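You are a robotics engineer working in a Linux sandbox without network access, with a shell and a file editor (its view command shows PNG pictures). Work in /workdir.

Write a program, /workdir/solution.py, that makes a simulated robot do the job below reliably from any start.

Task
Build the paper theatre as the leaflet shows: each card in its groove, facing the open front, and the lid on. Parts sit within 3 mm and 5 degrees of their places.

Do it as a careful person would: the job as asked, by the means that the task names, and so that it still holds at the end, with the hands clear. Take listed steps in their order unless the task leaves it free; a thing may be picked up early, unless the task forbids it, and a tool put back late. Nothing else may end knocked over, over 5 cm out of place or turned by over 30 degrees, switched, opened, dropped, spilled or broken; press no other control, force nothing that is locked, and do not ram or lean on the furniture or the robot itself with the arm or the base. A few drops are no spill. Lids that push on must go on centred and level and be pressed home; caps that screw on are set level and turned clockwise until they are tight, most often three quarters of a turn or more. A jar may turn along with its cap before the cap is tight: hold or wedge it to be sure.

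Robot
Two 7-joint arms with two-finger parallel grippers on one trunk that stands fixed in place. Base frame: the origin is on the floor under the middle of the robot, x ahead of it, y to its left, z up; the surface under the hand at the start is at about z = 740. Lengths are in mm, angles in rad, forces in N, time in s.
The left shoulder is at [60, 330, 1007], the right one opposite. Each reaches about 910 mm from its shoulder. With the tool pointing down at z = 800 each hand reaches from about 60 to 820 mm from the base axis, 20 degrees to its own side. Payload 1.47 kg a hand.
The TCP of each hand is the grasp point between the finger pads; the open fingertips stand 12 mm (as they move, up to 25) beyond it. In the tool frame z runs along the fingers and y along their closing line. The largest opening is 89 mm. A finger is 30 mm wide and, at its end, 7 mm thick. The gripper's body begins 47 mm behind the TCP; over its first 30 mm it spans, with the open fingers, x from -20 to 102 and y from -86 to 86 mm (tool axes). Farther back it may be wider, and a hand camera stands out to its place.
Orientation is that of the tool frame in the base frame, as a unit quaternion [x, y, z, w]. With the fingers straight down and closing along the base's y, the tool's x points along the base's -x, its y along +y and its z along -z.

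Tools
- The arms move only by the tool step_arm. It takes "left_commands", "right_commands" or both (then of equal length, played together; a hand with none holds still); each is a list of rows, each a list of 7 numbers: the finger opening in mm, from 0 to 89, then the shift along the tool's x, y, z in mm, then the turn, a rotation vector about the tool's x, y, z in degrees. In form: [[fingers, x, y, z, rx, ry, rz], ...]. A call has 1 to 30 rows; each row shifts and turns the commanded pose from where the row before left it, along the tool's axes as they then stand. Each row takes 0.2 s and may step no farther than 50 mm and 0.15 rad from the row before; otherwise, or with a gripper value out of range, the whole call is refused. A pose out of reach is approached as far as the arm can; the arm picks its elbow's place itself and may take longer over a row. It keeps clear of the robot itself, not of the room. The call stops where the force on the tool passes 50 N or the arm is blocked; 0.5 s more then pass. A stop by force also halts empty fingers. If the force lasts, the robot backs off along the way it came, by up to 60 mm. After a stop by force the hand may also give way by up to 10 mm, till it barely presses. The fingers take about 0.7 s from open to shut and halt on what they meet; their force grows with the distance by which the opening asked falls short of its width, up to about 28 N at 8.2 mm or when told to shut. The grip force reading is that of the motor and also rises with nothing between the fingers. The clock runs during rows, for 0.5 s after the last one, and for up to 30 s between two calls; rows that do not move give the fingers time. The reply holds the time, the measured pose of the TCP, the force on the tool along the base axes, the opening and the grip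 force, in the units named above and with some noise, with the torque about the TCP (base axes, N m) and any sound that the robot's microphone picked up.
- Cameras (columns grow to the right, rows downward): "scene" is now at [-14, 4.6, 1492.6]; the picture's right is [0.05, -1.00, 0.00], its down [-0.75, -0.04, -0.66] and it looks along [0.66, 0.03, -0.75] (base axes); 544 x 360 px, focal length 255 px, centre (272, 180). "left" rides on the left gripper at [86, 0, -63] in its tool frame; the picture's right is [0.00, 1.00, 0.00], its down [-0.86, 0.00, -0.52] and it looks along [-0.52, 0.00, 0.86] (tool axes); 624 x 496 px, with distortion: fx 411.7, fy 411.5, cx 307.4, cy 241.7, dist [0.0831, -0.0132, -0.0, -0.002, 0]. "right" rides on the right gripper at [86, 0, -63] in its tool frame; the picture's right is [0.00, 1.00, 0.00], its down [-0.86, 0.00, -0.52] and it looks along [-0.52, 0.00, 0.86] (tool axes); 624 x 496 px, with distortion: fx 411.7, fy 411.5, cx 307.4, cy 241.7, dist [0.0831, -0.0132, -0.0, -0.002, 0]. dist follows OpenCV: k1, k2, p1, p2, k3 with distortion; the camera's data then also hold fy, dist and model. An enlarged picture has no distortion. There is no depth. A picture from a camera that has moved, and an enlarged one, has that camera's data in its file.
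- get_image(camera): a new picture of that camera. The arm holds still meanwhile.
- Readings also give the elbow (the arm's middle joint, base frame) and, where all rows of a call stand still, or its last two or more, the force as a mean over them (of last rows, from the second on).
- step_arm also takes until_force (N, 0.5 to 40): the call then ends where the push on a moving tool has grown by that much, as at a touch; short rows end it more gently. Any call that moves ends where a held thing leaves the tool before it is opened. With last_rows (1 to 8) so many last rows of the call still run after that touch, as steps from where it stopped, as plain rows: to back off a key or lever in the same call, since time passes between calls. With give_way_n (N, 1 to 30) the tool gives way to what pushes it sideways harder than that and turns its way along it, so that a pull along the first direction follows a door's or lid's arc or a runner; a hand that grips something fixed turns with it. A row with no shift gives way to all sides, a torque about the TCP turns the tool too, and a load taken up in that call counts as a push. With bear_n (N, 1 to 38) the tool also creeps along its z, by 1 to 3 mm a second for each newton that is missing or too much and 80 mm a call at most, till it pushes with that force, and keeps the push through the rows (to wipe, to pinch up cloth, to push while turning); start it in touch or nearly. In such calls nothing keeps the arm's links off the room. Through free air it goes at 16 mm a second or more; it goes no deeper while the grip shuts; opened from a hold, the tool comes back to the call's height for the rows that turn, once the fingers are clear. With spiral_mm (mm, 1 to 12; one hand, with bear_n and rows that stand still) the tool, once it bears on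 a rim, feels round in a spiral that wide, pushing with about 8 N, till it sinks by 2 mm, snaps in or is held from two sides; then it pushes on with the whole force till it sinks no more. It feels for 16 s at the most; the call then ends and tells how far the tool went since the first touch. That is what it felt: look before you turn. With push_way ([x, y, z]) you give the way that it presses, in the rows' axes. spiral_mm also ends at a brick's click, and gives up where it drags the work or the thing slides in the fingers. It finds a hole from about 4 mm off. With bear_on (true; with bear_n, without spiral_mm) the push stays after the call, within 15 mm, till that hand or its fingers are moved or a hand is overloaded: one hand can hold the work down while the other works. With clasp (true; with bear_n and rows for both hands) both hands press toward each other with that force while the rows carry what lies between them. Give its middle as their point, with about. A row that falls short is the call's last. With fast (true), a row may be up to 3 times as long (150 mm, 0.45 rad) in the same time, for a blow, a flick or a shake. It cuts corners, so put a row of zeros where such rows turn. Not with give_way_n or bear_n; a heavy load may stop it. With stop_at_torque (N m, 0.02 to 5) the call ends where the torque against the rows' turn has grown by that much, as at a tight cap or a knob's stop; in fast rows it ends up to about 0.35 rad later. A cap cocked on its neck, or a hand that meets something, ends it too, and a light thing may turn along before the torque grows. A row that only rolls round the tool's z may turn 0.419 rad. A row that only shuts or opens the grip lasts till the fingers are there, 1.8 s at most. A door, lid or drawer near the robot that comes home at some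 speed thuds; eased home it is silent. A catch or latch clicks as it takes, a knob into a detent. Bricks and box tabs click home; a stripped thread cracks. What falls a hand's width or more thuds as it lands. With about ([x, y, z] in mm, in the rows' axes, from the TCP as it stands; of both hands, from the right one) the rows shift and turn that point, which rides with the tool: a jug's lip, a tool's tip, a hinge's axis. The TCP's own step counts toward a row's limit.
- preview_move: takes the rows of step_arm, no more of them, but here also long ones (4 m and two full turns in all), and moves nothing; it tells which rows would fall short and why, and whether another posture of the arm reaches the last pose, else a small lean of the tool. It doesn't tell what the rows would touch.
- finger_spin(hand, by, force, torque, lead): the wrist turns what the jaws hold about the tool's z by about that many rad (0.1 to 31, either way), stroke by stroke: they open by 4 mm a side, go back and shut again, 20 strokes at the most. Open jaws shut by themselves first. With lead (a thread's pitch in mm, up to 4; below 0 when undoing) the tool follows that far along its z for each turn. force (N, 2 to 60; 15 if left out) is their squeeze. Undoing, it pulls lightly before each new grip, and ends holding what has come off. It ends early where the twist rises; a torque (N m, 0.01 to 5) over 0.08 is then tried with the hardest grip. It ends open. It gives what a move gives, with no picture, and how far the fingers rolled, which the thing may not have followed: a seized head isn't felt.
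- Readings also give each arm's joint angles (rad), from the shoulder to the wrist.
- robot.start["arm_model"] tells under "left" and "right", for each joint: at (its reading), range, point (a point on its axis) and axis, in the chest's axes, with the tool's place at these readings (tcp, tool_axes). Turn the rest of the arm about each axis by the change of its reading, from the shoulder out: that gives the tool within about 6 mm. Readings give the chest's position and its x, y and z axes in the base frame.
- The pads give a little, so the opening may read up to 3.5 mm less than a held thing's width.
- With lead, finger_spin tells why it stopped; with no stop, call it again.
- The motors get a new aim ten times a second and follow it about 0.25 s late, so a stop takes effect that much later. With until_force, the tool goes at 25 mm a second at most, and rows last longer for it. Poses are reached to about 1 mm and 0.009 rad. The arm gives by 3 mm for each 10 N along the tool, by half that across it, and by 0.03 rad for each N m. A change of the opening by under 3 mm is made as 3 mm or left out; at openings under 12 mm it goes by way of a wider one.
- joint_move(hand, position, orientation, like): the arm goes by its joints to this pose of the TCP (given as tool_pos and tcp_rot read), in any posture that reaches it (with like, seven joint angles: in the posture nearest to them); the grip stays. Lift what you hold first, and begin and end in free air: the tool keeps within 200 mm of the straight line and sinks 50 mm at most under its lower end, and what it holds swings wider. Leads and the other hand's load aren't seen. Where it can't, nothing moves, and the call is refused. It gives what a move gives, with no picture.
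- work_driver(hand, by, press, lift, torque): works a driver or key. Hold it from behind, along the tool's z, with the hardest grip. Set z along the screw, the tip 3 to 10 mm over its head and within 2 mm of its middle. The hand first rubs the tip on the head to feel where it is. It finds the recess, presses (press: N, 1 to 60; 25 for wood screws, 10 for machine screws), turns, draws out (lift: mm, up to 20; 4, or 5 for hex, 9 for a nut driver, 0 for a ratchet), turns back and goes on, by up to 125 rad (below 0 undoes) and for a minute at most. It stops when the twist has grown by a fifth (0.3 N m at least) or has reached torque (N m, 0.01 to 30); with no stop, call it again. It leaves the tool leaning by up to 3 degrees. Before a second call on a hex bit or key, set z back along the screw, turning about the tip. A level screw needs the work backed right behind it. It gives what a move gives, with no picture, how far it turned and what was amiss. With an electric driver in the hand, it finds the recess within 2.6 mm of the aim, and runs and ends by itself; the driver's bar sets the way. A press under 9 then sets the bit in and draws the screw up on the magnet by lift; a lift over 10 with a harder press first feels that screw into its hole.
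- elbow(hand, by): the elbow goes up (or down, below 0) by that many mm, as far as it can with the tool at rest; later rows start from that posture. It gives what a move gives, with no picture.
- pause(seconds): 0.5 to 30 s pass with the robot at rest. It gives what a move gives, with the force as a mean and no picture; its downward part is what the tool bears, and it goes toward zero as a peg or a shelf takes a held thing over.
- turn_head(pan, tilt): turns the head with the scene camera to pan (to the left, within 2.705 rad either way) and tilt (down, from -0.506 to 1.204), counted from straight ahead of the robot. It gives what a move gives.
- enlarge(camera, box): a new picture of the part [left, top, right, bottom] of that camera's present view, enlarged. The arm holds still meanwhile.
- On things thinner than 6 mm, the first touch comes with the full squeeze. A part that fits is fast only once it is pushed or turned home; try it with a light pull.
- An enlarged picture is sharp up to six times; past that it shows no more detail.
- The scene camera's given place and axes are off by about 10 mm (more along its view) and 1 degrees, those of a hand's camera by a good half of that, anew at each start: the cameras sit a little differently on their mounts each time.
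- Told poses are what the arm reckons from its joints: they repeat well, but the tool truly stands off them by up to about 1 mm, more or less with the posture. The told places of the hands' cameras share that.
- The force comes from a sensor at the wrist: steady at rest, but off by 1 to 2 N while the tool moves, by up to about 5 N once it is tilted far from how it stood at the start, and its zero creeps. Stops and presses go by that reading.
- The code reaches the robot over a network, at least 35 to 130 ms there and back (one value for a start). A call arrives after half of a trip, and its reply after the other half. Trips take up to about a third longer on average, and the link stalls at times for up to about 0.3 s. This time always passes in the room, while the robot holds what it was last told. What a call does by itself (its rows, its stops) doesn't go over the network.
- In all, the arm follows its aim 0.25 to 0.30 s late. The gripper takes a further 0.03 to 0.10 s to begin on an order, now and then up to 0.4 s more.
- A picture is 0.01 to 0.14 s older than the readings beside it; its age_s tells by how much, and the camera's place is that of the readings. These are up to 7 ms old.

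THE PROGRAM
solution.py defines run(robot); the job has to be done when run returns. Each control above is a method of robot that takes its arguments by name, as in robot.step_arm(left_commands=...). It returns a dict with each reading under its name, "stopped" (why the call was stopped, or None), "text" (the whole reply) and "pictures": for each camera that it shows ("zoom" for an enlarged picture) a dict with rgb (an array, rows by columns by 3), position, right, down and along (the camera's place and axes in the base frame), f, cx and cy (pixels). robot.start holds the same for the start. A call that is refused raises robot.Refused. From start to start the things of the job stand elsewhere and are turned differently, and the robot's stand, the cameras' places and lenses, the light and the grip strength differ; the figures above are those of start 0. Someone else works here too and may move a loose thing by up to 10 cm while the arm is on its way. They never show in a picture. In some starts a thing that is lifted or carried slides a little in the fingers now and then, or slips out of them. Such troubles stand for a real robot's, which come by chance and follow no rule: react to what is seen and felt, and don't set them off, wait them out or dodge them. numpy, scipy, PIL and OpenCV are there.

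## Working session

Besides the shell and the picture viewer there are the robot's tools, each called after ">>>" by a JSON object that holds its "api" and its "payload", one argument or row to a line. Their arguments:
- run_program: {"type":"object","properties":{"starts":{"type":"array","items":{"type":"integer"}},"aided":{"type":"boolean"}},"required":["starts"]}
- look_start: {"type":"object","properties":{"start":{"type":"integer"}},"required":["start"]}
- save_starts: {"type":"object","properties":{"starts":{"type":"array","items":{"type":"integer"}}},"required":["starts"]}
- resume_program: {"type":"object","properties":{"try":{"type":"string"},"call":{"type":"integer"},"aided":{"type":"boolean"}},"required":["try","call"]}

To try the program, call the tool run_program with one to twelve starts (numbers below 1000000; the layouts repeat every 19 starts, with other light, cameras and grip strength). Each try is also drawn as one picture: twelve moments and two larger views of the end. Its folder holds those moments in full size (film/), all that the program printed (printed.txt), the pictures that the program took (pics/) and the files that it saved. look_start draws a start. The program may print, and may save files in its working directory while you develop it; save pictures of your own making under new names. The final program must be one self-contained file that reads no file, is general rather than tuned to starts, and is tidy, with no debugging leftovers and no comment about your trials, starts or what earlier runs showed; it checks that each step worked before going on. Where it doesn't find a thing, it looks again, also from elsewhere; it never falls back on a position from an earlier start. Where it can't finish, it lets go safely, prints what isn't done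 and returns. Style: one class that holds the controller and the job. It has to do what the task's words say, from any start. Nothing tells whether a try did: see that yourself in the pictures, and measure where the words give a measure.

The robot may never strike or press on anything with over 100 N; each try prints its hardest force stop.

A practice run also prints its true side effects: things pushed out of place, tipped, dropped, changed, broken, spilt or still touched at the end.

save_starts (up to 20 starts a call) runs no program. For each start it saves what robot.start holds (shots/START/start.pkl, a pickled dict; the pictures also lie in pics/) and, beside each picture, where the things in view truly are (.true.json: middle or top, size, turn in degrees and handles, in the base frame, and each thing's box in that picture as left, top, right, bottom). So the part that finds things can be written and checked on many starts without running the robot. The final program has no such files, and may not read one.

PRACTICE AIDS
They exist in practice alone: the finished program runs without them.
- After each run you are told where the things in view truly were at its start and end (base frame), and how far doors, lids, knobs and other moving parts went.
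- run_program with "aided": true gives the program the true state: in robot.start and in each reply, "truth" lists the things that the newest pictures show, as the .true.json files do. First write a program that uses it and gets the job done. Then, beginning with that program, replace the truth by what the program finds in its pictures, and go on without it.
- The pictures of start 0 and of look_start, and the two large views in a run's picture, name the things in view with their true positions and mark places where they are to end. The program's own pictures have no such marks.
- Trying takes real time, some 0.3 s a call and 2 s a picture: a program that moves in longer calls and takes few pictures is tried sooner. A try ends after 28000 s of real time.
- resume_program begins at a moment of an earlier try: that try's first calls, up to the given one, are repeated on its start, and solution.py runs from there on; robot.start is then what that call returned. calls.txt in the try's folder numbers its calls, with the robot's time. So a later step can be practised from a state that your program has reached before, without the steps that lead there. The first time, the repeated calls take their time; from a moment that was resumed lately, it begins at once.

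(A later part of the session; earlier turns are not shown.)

```bash
cd /workdir/dev; cat mk.sh; cat lg.sh; wc -l p*.py debug.py; cat p1_head.py p2_models.py
```

```text
#!/bin/bash
cd /workdir/dev; cat p1_head.py p2_models.py p3_ctrl.py p4_vision.py p5_job.py "$@" > ../solution.py; python3 -m py_compile ../solution.py && wc -l ../solution.py
#!/bin/bash
# compact log view
grep -v -E "locate view[0-9]+:scene (standing|lid)" $(ls -d /workdir/runs/$1*|tail -1)/log.txt | grep -v -E "${2:-XXXX}" | cut -c1-${3:-190}
   66 p1_head.py
  206 p2_models.py
  130 p3_ctrl.py
  156 p4_vision.py
  347 p5_job.py
   10 plot.py
   50 debug.py
  965 total
"""Builds the paper theatre: seven cards into their grooves, back to front, then the lid."""
import cv2
import numpy as np
from scipy.spatial.transform import Rotation

SIDE = {"left": 1, "right": -1}
UP = np.array([0.0, 0.0, 1.0])
TABLE = 740.0
OPEN = 89.0


def frame(position=(0, 0, 0), turn=(0, 0, 0)):
    """A pose as a 4 x 4 matrix, from a position and a rotation vector in degrees."""
    pose = np.eye(4)
    pose[:3, :3] = Rotation.from_rotvec(np.radians(turn)).as_matrix()
    pose[:3, 3] = position
    return pose


def upright(position, yaw):
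    return frame(position, (0, 0, yaw))


def pointing_down(position, yaw):
    return upright(position, yaw) @ frame(turn=(0, 180, 0))


def turn_of(pose):
    return np.degrees(Rotation.from_matrix(pose[:3, :3]).as_rotvec())


def yaw_of(pose):
    return np.degrees(np.arctan2(-pose[0, 1], pose[1, 1]))


def wrap(angle):
    return (angle + 180.0) % 360.0 - 180.0


def levelled(pose, height=TABLE):
    return upright((*pose[:2, 3], height), yaw_of(pose))


def apart(first, second):
    """Distance in mm and angle in degrees between two poses."""
    gap = np.linalg.inv(first) @ second
    return np.array([np.linalg.norm(gap[:3, 3]), np.linalg.norm(turn_of(gap))])


def carry(pose, points):
    return np.asarray(points, float) @ pose[:3, :3].T + pose[:3, 3]


def shifted(pose, shift):
    return frame(shift) @ pose


def turned(pose, turn, about=None):
    """The pose turned by a rotation vector in base axes, about a point or its own origin."""
    about = pose[:3, 3] if about is None else np.asarray(about)
    return frame(about, turn) @ frame(-about) @ pose


inv = np.linalg.inv
norm = np.linalg.norm

# The kit, in mm. Every part's x runs along its width, y to its back and z up.
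# The case's origin is under its middle, a card's in its middle, the lid's on its top face.
ORDER = ["sky", "mountain", "pine", "cottage", "orchard", "fence", "arch"]
CASE_X, CASE_Y, CASE_Z = 68.6, 55.95, 102.7
WALL_X, WALL_Y, RIB_X, FLOOR = 60.85, 50.1, 56.15, 12.0
GROOVES = [42.0 - 15.0 * i for i in range(7)]
CARD = np.array([60.0, 0.75, 45.0])
LID_X, LID_Y, LID_PLATE, LID_HEIGHT, KNOB = 72.5, 59.7, 4.0, 12.0, 22.0
LID_PLAY = 0.8
PAPER_X, PAPER_Y = 66.5, 53.7
ROSES = [(-50, 31), (10, 42), (-21, -15), (-46, -27), (-6, -33), (23, -23), (22, -38),
         (44, -34), (51, -15)]
BOARD, STAND = 6.0, 12.0
FINGERTIP, PINCH = 25.0, 20.0
TRAVEL = TABLE + 235.0

# Colours as (log red/green, log blue/green).
COLOURS = {"sky": (-0.31, 0.55), "mountain": (0.32, 0.55), "pine": (-0.85, -0.01),
           "cottage": (1.2, 0.23), "orchard": (-0.51, -0.45), "fence": (0.2, -1.07),
           "rose": (1.05, 0.2), "wood": (0.15, -0.27)}

# How far a pose may be off, in its own axes: three shifts in mm and three turns in degrees.
FIXED = np.full(6, 1e-3)
STANDING = np.array([15, 15, 0.4, 0.2, 0.2, 8])
ROUGH = np.array([15, 15, 8, 1.5, 1.5, 8])
LEANING = np.array([15, 15, 1, 2.5, 0.5, 8])
PINCHED = np.array([5, 1, 5, 1, 4, 1])
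SLOTTED = np.array([0.05, 0.2, 5, 0.1, 1, 0.1])
BY_KNOB = np.array([4, 4, 5, 4, 4, 5])
UNKNOWN_MOUNT = np.array([8, 8, 10, 0.8, 0.8, 0.8])
KNOWN_MOUNT = np.array([3, 3, 3, 0.3, 0.3, 0.3])


def line(start, end, count):
    return np.linspace(start, end, 2 * count + 1)[1::2]


def edge_model(edges, **rest):
    """Samples edges given as (start, end, samples, way to the side with more of the tone)."""
    points = np.vstack([line(a, b, count) for a, b, count, _ in edges])
    counts = [edge[2] for edge in edges]
    along = np.repeat([np.subtract(b, a) / norm(np.subtract(b, a)) for a, b, _, _ in edges], counts, 0)
    toward = np.repeat([np.zeros(3) if edge[3] is None else edge[3] for edge in edges], counts, 0)
    return {"points": points, "along": along, "toward": toward, "channels": np.eye(3), **rest}


def case_model():
    x, y, z = CASE_X, CASE_Y, CASE_Z
    edges = [((-x, y, z), (x, y, z), 14, None), ((-WALL_X, WALL_Y, z), (WALL_X, WALL_Y, z), 14, None),
             ((-x, y, 0), (x, y, 0), 10, None), ((-x, -y, 0), (x, -y, 0), 10, None),
             ((-RIB_X, -y, FLOOR), (RIB_X, -y, FLOOR), 8, None),
             ((-RIB_X, WALL_Y, FLOOR), (RIB_X, WALL_Y, FLOOR), 6, None)]
    boxes = [((-x, WALL_Y, 0), (x, y, z)), ((-x, -y, 0), (x, y, FLOOR))]
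    fine, rib_top, taper = [], z - 0.8, z - 6.0
    for s in (-1, 1):
        edges += [((s * x, -y, z), (s * x, y, z), 14, None), ((s * x, -y, 0), (s * x, y, 0), 10, None),
                  ((s * WALL_X, -y, z), (s * WALL_X, WALL_Y, z), 14, None),
                  ((s * x, -y, 0), (s * x, -y, z), 10, None), ((s * x, y, 0), (s * x, y, z), 10, None),
                  ((s * RIB_X, -y, FLOOR), (s * RIB_X, -y, taper), 8, None),
                  ((s * x, -y, z), (s * WALL_X, -y, z), 2, None)]
        boxes += [np.sort([(s * WALL_X, -y, 0), (s * x, y, z)], 0),
                  np.sort([(s * RIB_X, -y, 0), (s * x, y, taper)], 0)]
        for groove in GROOVES:
            for e in (-1, 1):
                slot, mouth = groove + 1.23 * e, groove + 3.26 * e
                edges.append(((s * RIB_X, slot, FLOOR), (s * RIB_X, slot, taper), 3, (0, e, 0)))
                fine.append(((s * RIB_X, mouth, rib_top), (s * WALL_X, mouth, rib_top), 1, (0, e, 0)))
            if groove != GROOVES[-1]:
                fine.append(((s * RIB_X, groove - 4, rib_top), (s * RIB_X, groove - 11, rib_top), 1, None))
    model = edge_model(edges + fine, boxes=boxes, tone="light", full=0.35)
    model["bold"] = np.abs(model["toward"]).sum(1) == 0
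    return model


def card_model(name, in_stand):
    edges, faces = [], []
    for axis, count in ((0, 14), (1, 1), (2, 12)):
        along, first, second = np.roll(np.eye(3), -axis, 0)
        for a, b in ((-1, -1), (-1, 1), (1, -1), (1, 1)):
            out = a * first + b * second
            edges.append(((out - along) * CARD, (out + along) * CARD, count, -out))
            faces += [(a * first, b * second)] * count
    bars = [line((-58, 0, 39), (58, 0, 39), 10)]
    around = [line((-58, 0, 53), (58, 0, 53), 10)]
    for s in (-1, 1):
        bars += [line((s * 56, 0, -44), (s * 56, 0, 36), 8), line((s * 36, 0, -41), (s * 58, 0, -41), 2)]
        around += [line((s * 67, 0, -40), (s * 67, 0, 45), 8), line((s * 36, 0, -53), (s * 58, 0, -53), 2)]
    window = np.vstack([line((-42, 0, z), (42, 0, z), 6) for z in (-15, 0, 15)])
    probes = [(name, np.vstack(bars), 1.0), (name, np.vstack(around), -0.7)]
    if name == "sky":
        probes = [(name, np.vstack(bars + [window]), 1.0), (name, np.vstack(around), -1.0)]
    if name == "arch":
        probes = [(name, np.vstack(bars), 1.3), (name, np.vstack(around), -0.65), (name, window, -0.65),
                  ("rose", np.array([(-46, 0, 32), (46, 0, 32)]), 0.4)]
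    boxes = [(-CARD, CARD)]
    if in_stand:
        boxes.append(((-31, -9, -46), (31, 9, -33)))
        probes += [("wood", line((-28, -7, -35), (28, -7, -35), 6), 0.5),
                   ("wood", line((-28, -26, -45), (28, -26, -45), 6), -0.5)]
    return edge_model(edges, boxes=boxes, tone=name, faces=np.array(faces), probes=probes,
                      full=0.9 if in_stand else 0.55)


def lid_model():
    edges = []
    for s in (-1, 1):
        edges += [((s * PAPER_X, -PAPER_Y, 0), (s * PAPER_X, PAPER_Y, 0), 24, (s, 0, 0)),
                  ((-PAPER_X, s * PAPER_Y, 0), (PAPER_X, s * PAPER_Y, 0), 28, (0, s, 0))]
    roses = np.c_[ROSES, np.zeros(len(ROSES))]
    bare = np.array([(-25, 35, 0), (-25, 15, 0), (30, 20, 0), (50, 35, 0), (50, 12, 0), (-52, 2, 0)])
    rim = np.vstack([line(a, b, 5) for a, b, _, _ in edges])
    probes = [("rose", roses, 1.0), ("rose", bare, -1.0),
              ("wood", rim * 1.05, 0.3), ("wood", rim * 0.93, -0.3)]
    boxes = [((-LID_X, -LID_Y, -LID_HEIGHT), (LID_X, LID_Y, 0)), ((-12, -12, 0), (12, 12, KNOB + 1))]
    return edge_model(edges, boxes=boxes, tone="warm", probes=probes, full=1.05,
                      channels=np.array([[1.0], [0.0], [-1.0]]))


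def gripper_boxes(opening):
    half, tip = opening / 2, FINGERTIP - 12.0 * (opening / OPEN) ** 2
    boxes = [((-40, -45, -200), (40, 45, -47))]
    for s in (-1, 1):
        boxes += [np.sort([(-17, s * half, -50), (17, s * (half + 9), tip + 1)], 0),
                  np.sort([(-17, s * half, -50), (17, s * (half + 18), tip - 14)], 0),
                  np.sort([(-19, s * half, -60), (19, s * (half + 30), tip - 40)], 0)]
    return boxes


def project(view, points):
    """Pixels of points given in the camera's frame."""
    depth = np.maximum(points[..., 2], 1.0)
    x, y = points[..., 0] / depth, points[..., 1] / depth
    k1, k2, p1, p2, k3 = view["dist"]
    r = np.minimum(x * x + y * y, 2.0)
    gain = 1 + r * (k1 + r * (k2 + r * k3))
    bent = [x * gain + 2 * p1 * x * y + p2 * (r + 2 * x * x), y * gain + p1 * (r + 2 * y * y) + 2 * p2 * x * y]
    return np.stack(bent, -1) * view["focal"] + view["centre"]


def sample(image, pixels):
    grid = pixels.reshape(len(pixels), -1, 2).astype(np.float32)
    values = cv2.remap(image, grid, None, cv2.INTER_LINEAR)
    return values.reshape(pixels.shape[:-1] + image.shape[2:])


def hidden(points, eye, boxes):
    """Which points the boxes hide from the eye."""
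    rays = (eye - points)[:, None] + 1e-9
    boxes = np.asarray(boxes, float)
    low = (boxes[:, 0] + 0.25 - points[:, None]) / rays
    high = (boxes[:, 1] - 0.25 - points[:, None]) / rays
    enter, leave = np.minimum(low, high).max(2), np.maximum(low, high).min(2)
    return ((enter < leave) & (leave > 0) & (enter < 1)).any(1)


def tone(view, name):
    """A picture of how much each pixel has of a colour or quality."""
    if name not in view["tones"]:
        image = view["image"]
        logs = np.log(image + 8)
        red, blue = logs[..., 0] - logs[..., 1], logs[..., 2] - logs[..., 1]
        if name == "light":
            result = logs[..., 1]
        elif name == "warm":
            result = (image[..., 0] - image[..., 2]) / 100
        elif name == "arch":
            bright = np.clip((logs[..., 1] - np.median(logs[..., 1]) + 0.6) / 0.9, 0, 1)
            result = bright * np.clip(2.4 - np.hypot(red, blue) / 0.11, 0, 1)
        else:
            size = norm(COLOURS[name])
            a, b = np.array(COLOURS[name]) / size
            depth, off = (red * a + blue * b) / size, red * b - blue * a
            result = np.clip(depth / 0.3 - 1.2, 0, 1) * np.exp(-(off / 0.24) ** 4)
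        view["tones"][name] = result.astype(np.float32)
    return view["tones"][name]


def edge_field(view, blur):
    """Strength and doubled direction of the edges between wooden surfaces and their ground."""
    light = tone(view, "light")
    dx, dy = (cv2.Sobel(light, cv2.CV_32F, *order) / 8 for order in ((1, 0), (0, 1)))
    power = cv2.GaussianBlur(dx * dx + dy * dy, (0, 0), 1.0) + 0.015 ** 2
    field = np.dstack([dx * dx - dy * dy, 2 * dx * dy]) / power[..., None]
    wooden = cv2.dilate(cv2.GaussianBlur(tone(view, "wood"), (0, 0), 1.5), np.ones((5, 5)))
    return cv2.GaussianBlur(field * wooden[..., None], (0, 0), blur) * blur ** 0.5


def find_edges(view, model, pixels, normals, polarity, reach):
    """Offset along each normal to the likeliest edge within reach, and that edge's weight."""
    steps = np.arange(-reach - 2, reach + 2.01, 0.5)
    tangents = normals[:, ::-1] * (1, -1)
    grid = (pixels[:, None, None] + steps[:, None, None] * normals[:, None, None]
            + np.linspace(-2.5, 2.5, 5)[:, None] * tangents[:, None, None])
    profile = sample(view["image"], grid).mean(2) @ model["channels"]
    slope = norm(profile[:, 2:] - profile[:, :-2], axis=2)[:, 1:-1]
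    shade = sample(tone(view, model["tone"]), grid).mean(2)
    agrees = ((shade[:, 4:] - shade[:, :-4]) * polarity[:, None] > 0.02) | (polarity == 0)[:, None]
    steps, middle = steps[3:-3], slope[:, 1:-1]
    peak = (middle >= slope[:, :-2]) & (middle > slope[:, 2:]) & agrees[:, 1:-1] & (middle > 2)
    score = peak * np.minimum(middle, 10 + 0.15 * middle) * np.exp(-1.5 * (steps / reach) ** 2)
    rows, best = np.arange(len(pixels)), score.argmax(1)
    before, top, after = (slope[rows, best + i] for i in range(3))
    offset = steps[best] + 0.25 * (before - after) / np.minimum(before - 2 * top + after, -1e-6)
    found = score.max(1) > 0
    return np.where(found, offset, 0.0), found * np.minimum(top / 8, 1)
```

```bash
cd /workdir/dev; cat p3_ctrl.py p4_vision.py
```

```text
class Theatre:
    def __init__(self, robot):
        self.robot = robot
        self.state = robot.start
        self.opening = {hand: OPEN for hand in SIDE}
        self.aim = {hand: self.tool(hand) for hand in SIDE}
        self.arm = {hand: self.measure_arm(hand) for hand in SIDE}
        self.mount = {camera: np.eye(4) for camera in ("scene", *SIDE)}
        self.models = {"case": case_model(), "lid": lid_model()}
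        for name in ORDER:
            self.models[name] = card_model(name, in_stand=False)
            self.models["standing " + name] = card_model(name, in_stand=True)
        self.overview, self.tiles = None, []
        self.place = {}
        self.done = []

    # ------------------------------------------------------------------ arms

    def measure_arm(self, hand):
        """Shoulder, greatest stretch, and the wrist's place behind and beside the tool."""
        model = self.robot.start["arm_model"][hand]
        points, axis = np.array(model["point"]), np.array(model["axis"][6])
        wrist = points[5] - model["tcp"]
        return {"shoulder": points[1] + self.robot.start["chest position"],
                "stretch": norm(points[3] - points[1]) + norm(points[4] - points[3]),
                "behind": abs(wrist @ axis), "beside": norm(np.cross(wrist, axis))}

    def tool(self, hand):
        pose = frame(self.state[hand + "_tool_pos"])
        pose[:3, :3] = Rotation.from_quat(self.state[hand + "_tcp_rot"]).as_matrix()
        return pose

    def spare_reach(self, hand, pose):
        arm = self.arm[hand]
        line = carry(pose, (0, 0, -arm["behind"])) - arm["shoulder"]
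        across = norm(np.cross(line, pose[:3, 2])) - arm["beside"]
        return arm["stretch"] - 13.0 - np.hypot(line @ pose[:3, 2], across)

    def leaned(self, hand, pose, outward=None, about=None):
        """The pose with the wrist leaned toward the shoulder just as far as reach asks."""
        if outward is None:
            outward = pose[:3, 3] - self.arm[hand]["shoulder"]
        axis = np.cross(outward, UP)
        for lean in np.arange(0.0, 45.0, 0.5):
            trial = turned(pose, axis / norm(axis) * lean, about)
            if self.spare_reach(hand, trial) >= 0:
                return trial
        raise RuntimeError(f"a place is out of the {hand} arm's reach")

    def split(self, hand, pose):
        """Position, tilt, yaw and wrist roll; the yaw is counted on through the roll's range."""
        axis = np.cross(-UP, pose[:3, 2])
        tilt = axis / max(norm(axis), 1e-9) * np.degrees(np.arccos(np.clip(-pose[2, 2], -1, 1)))
        line = pose[:3, 3] - self.arm[hand]["shoulder"]
        bearing = np.degrees(np.arctan2(line[1], line[0]))
        roll = wrap(yaw_of(turned(pose, -tilt)) - bearing - 180.0)
        return np.r_[pose[:3, 3], tilt, bearing + 180.0 + roll], roll

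    def rows(self, hand, poses, step):
        """Rows of step_arm that lead through the poses."""
        last = self.aim[hand]
        start, roll = self.split(hand, last)
        joint = SIDE[hand] * np.degrees(self.state[hand + "_joint angles"][6])
        start[6] += 360.0 * round((joint - roll) / 360.0)
        rows = []
        for pose in poses:
            end = self.split(hand, pose)[0]
            way = end - start
            count = int(np.ceil(max(norm(way[:3]) / step, (norm(way[3:6]) + abs(way[6])) / 8.0, 1)))
            for i in range(1, count + 1):
                at = start + way * i / count
                here = turned(pointing_down(at[:3], at[6]), at[3:6])
                change = inv(last) @ here
                rows.append([self.opening[hand], *change[:3, 3], *turn_of(change)])
                last = here
            start = end
        return rows

    def play(self, hand, rows, **options):
        for first in range(0, len(rows), 30):
            part = [[float(value) for value in row] for row in rows[first:first + 30]]
            self.state = self.robot.step_arm(**{hand + "_commands": part}, **options)
            if self.state["stopped"]:
                return False
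        return True

    def still(self, hand, count=2):
        return [[self.opening[hand], 0, 0, 0, 0, 0, 0]] * count

    def track(self, hand, aim):
        """Notes the commanded pose, which lies within the arm's resolution of the measured one."""
        tool = self.tool(hand)
        self.aim[hand] = shifted(turned(tool, np.clip(turn_of(aim @ inv(tool)), -0.33, 0.33)),
                                 np.clip(aim[:3, 3] - tool[:3, 3], -0.65, 0.65))

    def move(self, hand, *poses, step=40.0, until=None):
        """Goes through the poses; False where a touch or a loss ended the move early."""
        options = {"until_force": until} if until else {}
        arrived = self.play(hand, self.rows(hand, poses, step) + self.still(hand), **options)
        if not arrived:
            self.rest()
        self.track(hand, poses[-1])
        if arrived and (apart(poses[-1], self.tool(hand)) > (8, 3)).any():
            raise RuntimeError(f"the {hand} arm fell short of its aim")
        return arrived

    def rest(self, seconds=0.5):
        self.state = self.robot.pause(seconds=seconds)

    def grip(self, hand, opening):
        self.opening[hand] = opening
        self.play(hand, self.still(hand, 4))
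        return self.state[hand + "_finger_gap"]

    def parking(self, hand):
        return pointing_down((540, 500 * SIDE[hand], TABLE + 290), 90 * SIDE[hand])

    def unfold(self, hand):
        """From any posture to the parking place, with the elbow up and the wrist mid-range."""
        pose = self.parking(hand)
        try:
            self.state = self.robot.joint_move(
                hand=hand, position=pose[:3, 3].tolist(),
                orientation=Rotation.from_matrix(pose[:3, :3]).as_quat().tolist(),
                like=[-0.25, 0.15, -0.1, 1.75, 0.0, 1.25, -1.9])
        except self.robot.Refused:
            pass
        self.track(hand, pose)
        self.move(hand, pose)

    # --------------------------------------------------------------- cameras

    def view(self, camera, picture):
        told = frame(picture["position"])
        axes = np.column_stack([picture[axis] for axis in ("right", "down", "along")])
        told[:3, :3] = Rotation.from_matrix(axes).as_matrix()
        return {"camera": camera, "told": told, "tones": {},
                "image": cv2.GaussianBlur(picture["rgb"].astype(np.float32), (0, 0), 0.7),
                "focal": np.array([picture["f"], picture.get("fy", picture["f"])]),
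                "centre": np.array([picture["cx"], picture["cy"]]) - 0.5,
                "dist": picture.get("dist", np.zeros(5)),
                "grippers": [(self.tool(hand), gripper_boxes(self.state[hand + "_finger_gap"]))
                             for hand in SIDE]}

    def look(self, camera):
        return self.view(camera, self.robot.get_image(camera=camera)["pictures"][camera])

    def eye(self, view):
        return view["told"] @ self.mount[view["camera"]]

    def zoom(self, point, width):
        """The scene camera's enlarged view of a field that wide around a point."""
        local = carry(inv(self.eye(self.overview)), point)
        size = np.array(self.overview["image"].shape[1::-1])
        half = size / size[0] * min(width / 2 * self.overview["focal"][0] / local[2], size[0] / 2)
        middle = np.clip(project(self.overview, local), half, size - half)
        box = [int(round(value)) for value in (*(middle - half), *(middle + half))]
        return self.view("scene", self.robot.enlarge(camera="scene", box=box)["pictures"]["zoom"])

    def in_sight(self, view, eye, name, pose, things):
        """Which of a part's edge samples are not hidden by the things or by the grippers."""
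        points = carry(pose, self.models[name]["points"])
        solids = [(at, self.models[thing]["boxes"]) for thing, at in things] + view["grippers"]
        return ~np.any([hidden(carry(inv(at), points), carry(inv(at), eye[:3, 3]), boxes)
                        for at, boxes in solids], 0)

    def scan(self, view, name, guess, span, step, turns, axes, screens):
        """Scores shifts along two axes and turns about the third; the best place for each turn."""
        model, seen = self.models[name], inv(self.eye(view))
        blur = max(0.45 * step * view["focal"][0] / norm(carry(seen, guess[:3, 3])), 1.0)
        line_up = np.arange(-span, span + 0.01, step)
        shifts = np.stack(np.meshgrid(line_up, line_up), -1).reshape(-1, 2) @ axes[:, :2].T
        moved = (shifts @ seen[:3, :3].T).astype(np.float32)[:, None]
        probes = model.get("probes")
        maps = ([cv2.GaussianBlur(tone(view, colour), (0, 0), blur) for colour, _, _ in probes]
                if probes else edge_field(view, blur))
        results = []
        for turn in turns:
            pose = turned(guess, axes[:, 2] * turn)
            local = seen @ pose
            if probes:
                score = sum(weight * sample(image, project(view, carry(local, points) + moved)).mean(1)
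                            for image, (_, points, weight) in zip(maps, probes))
            else:
                shown = self.in_sight(view, self.eye(view), name, pose, [(name, pose), *screens])
                chosen = np.flatnonzero(shown & (model["bold"] | (blur < 2.5)))[::2]
                if len(chosen) < 8:
                    continue
                points = carry(local, model["points"][chosen])
                way = project(view, points + model["along"][chosen] @ local[:3, :3].T) - project(view, points)
                angle = 2 * np.arctan2(way[:, 1], way[:, 0])
                wanted = -np.column_stack([np.cos(angle), np.sin(angle)])
                score = (sample(maps, project(view, points + moved)) * wanted).sum(2).mean(1)
            results.append((score.max(), shifted(pose, shifts[score.argmax()])))
        return sorted(results, key=lambda result: -result[0])

    def locate(self, view, name, guess, span, swing, spread, lifts=(0,), axes=np.eye(3), screens=()):
        """Looks for a part within span mm and swing degrees of a guess.

        Gives how sure the find is, from 0 to 1, and the pose that fits the picture best.
        """
        step = 8.0 if span > 60 else 4.0
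        turns = np.linspace(-swing, swing, 2 * int(np.ceil(swing / (7.5 if swing > 30 else 5.0))) + 1)
        found = self.scan(view, name, guess, 0, 2.0, [0], axes, screens)
        for lift in lifts:
            picked = []
            for _, pose in self.scan(view, name, shifted(guess, axes[:, 2] * lift), span, step, turns, axes, screens):
                if len(picked) < 3 and all((apart(other, pose) > (15, 16)).any() for other in picked):
                    picked.append(pose)
                    found += self.scan(view, name, pose, step + 2, 2.0, range(-6, 7, 2), axes, screens)[:1]
        top = max([0] + [score for score, _ in found])
        best = 0.0, guess
        for score, pose in found:
            if score > 0.65 * top:
                (pose,), (share,), _ = self.fit([view], [(name, pose, spread)], screens=screens)
                sure = share * min(score / self.models[name]["full"], 1.0)
                best = max(best, (sure, pose), key=lambda result: result[0])
        return best

    def match(self, view, eye, name, pose, things, reach):
        """Pairs the part's edge samples that should be in sight with edges in the picture."""
        model, local = self.models[name], inv(eye) @ pose
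        points = model["points"]
        pixels = project(view, carry(local, points))
        shown = ((pixels > reach + 4) & (pixels < np.array(view["image"].shape[1::-1]) - reach - 5)).all(1)
        shown &= self.in_sight(view, eye, name, pose, things)
        if "faces" in model:
            facing = np.einsum("nfk,nk->nf", model["faces"], inv(local)[:3, 3] - points) > 0
            shown &= facing[:, 0] != facing[:, 1]
        if not shown.any():
            return None
        points, pixels = points[shown], pixels[shown]
        normals = (project(view, carry(local, points + model["along"][shown])) - pixels)[:, ::-1] * (-1, 1)
        normals /= norm(normals, axis=1, keepdims=True) + 1e-9
        toward = project(view, carry(local, points + model["toward"][shown])) - pixels
        offset, weight = find_edges(view, model, pixels, normals, np.sign((toward * normals).sum(1)), reach)
        return points, pixels + offset[:, None] * normals, normals, weight

    def fit(self, views, parts, loose=None, reaches=(8, 5, 3, 2), screens=()):
        """Fits parts, given as (name, pose, spread), and the cameras' mounts to the views' edges.

        Gives the poses, the share of each part's edges that were found, and the mounts.
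        Screens are further (name, pose) that only hide things; loose is the mounts' spread.
        """
        cameras = sorted({view["camera"] for view in views})
        origins = [pose for _, pose, _ in parts] + [self.mount[camera] for camera in cameras]
        spread = np.concatenate([spread for _, _, spread in parts]
                                + [(loose or {}).get(camera, FIXED) for camera in cameras])
        change = np.zeros(len(spread))

        def placed(values):
            return [origin @ frame(v[:3], v[3:]) for origin, v in zip(origins, values.reshape(-1, 6))]

        def eye_of(view, poses):
            return view["told"] @ poses[len(parts) + cameras.index(view["camera"])]

        def misses(values):
            poses = placed(values)
            return np.concatenate([
                ((project(view, carry(inv(eye_of(view, poses)) @ poses[i], points)) - pixels) * normals).sum(1)
                for view, i, (points, pixels, normals, _) in pairs])

        for reach in reaches:
            poses = placed(change)
            things = [(part[0], pose) for part, pose in zip(parts, poses)] + list(screens)
            pairs = [(view, i, self.match(view, eye_of(view, poses), part[0], poses[i], things, reach))
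                     for view in views for i, part in enumerate(parts)]
            pairs = [pair for pair in pairs if pair[2] is not None]
            if not pairs:
                return origins[:len(parts)], [0.0] * len(parts), self.mount
            strength = np.concatenate([pair[2][3] for pair in pairs])
            miss = misses(change)
            slopes = np.column_stack([(misses(change + nudge) - miss) / 0.01
                                      for nudge in np.eye(len(change)) * 0.01])
            step = np.zeros(len(change))
            for scale in (0.5 * reach, 0.35 * reach, 0.25 * reach, 0.25 * reach):
                weight = strength / (1 + ((miss + slopes @ step) / scale) ** 2) ** 2 / 0.5
                step = -np.linalg.solve(slopes.T @ (slopes * weight[:, None]) + np.diag(spread ** -2.0),
                                        slopes.T @ (miss * weight) + change / spread ** 2)
            change += step
        good = (np.abs(misses(change)) < 1.2) & (strength > 0)
        owner = np.concatenate([np.full(len(pair[2][3]), pair[1]) for pair in pairs])
        shares = [good[owner == i].sum() / max((owner == i).sum(), 20) for i in range(len(parts))]
        poses = placed(change)
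        return poses[:len(parts)], shares, {**self.mount, **dict(zip(cameras, poses[len(parts):]))}
```

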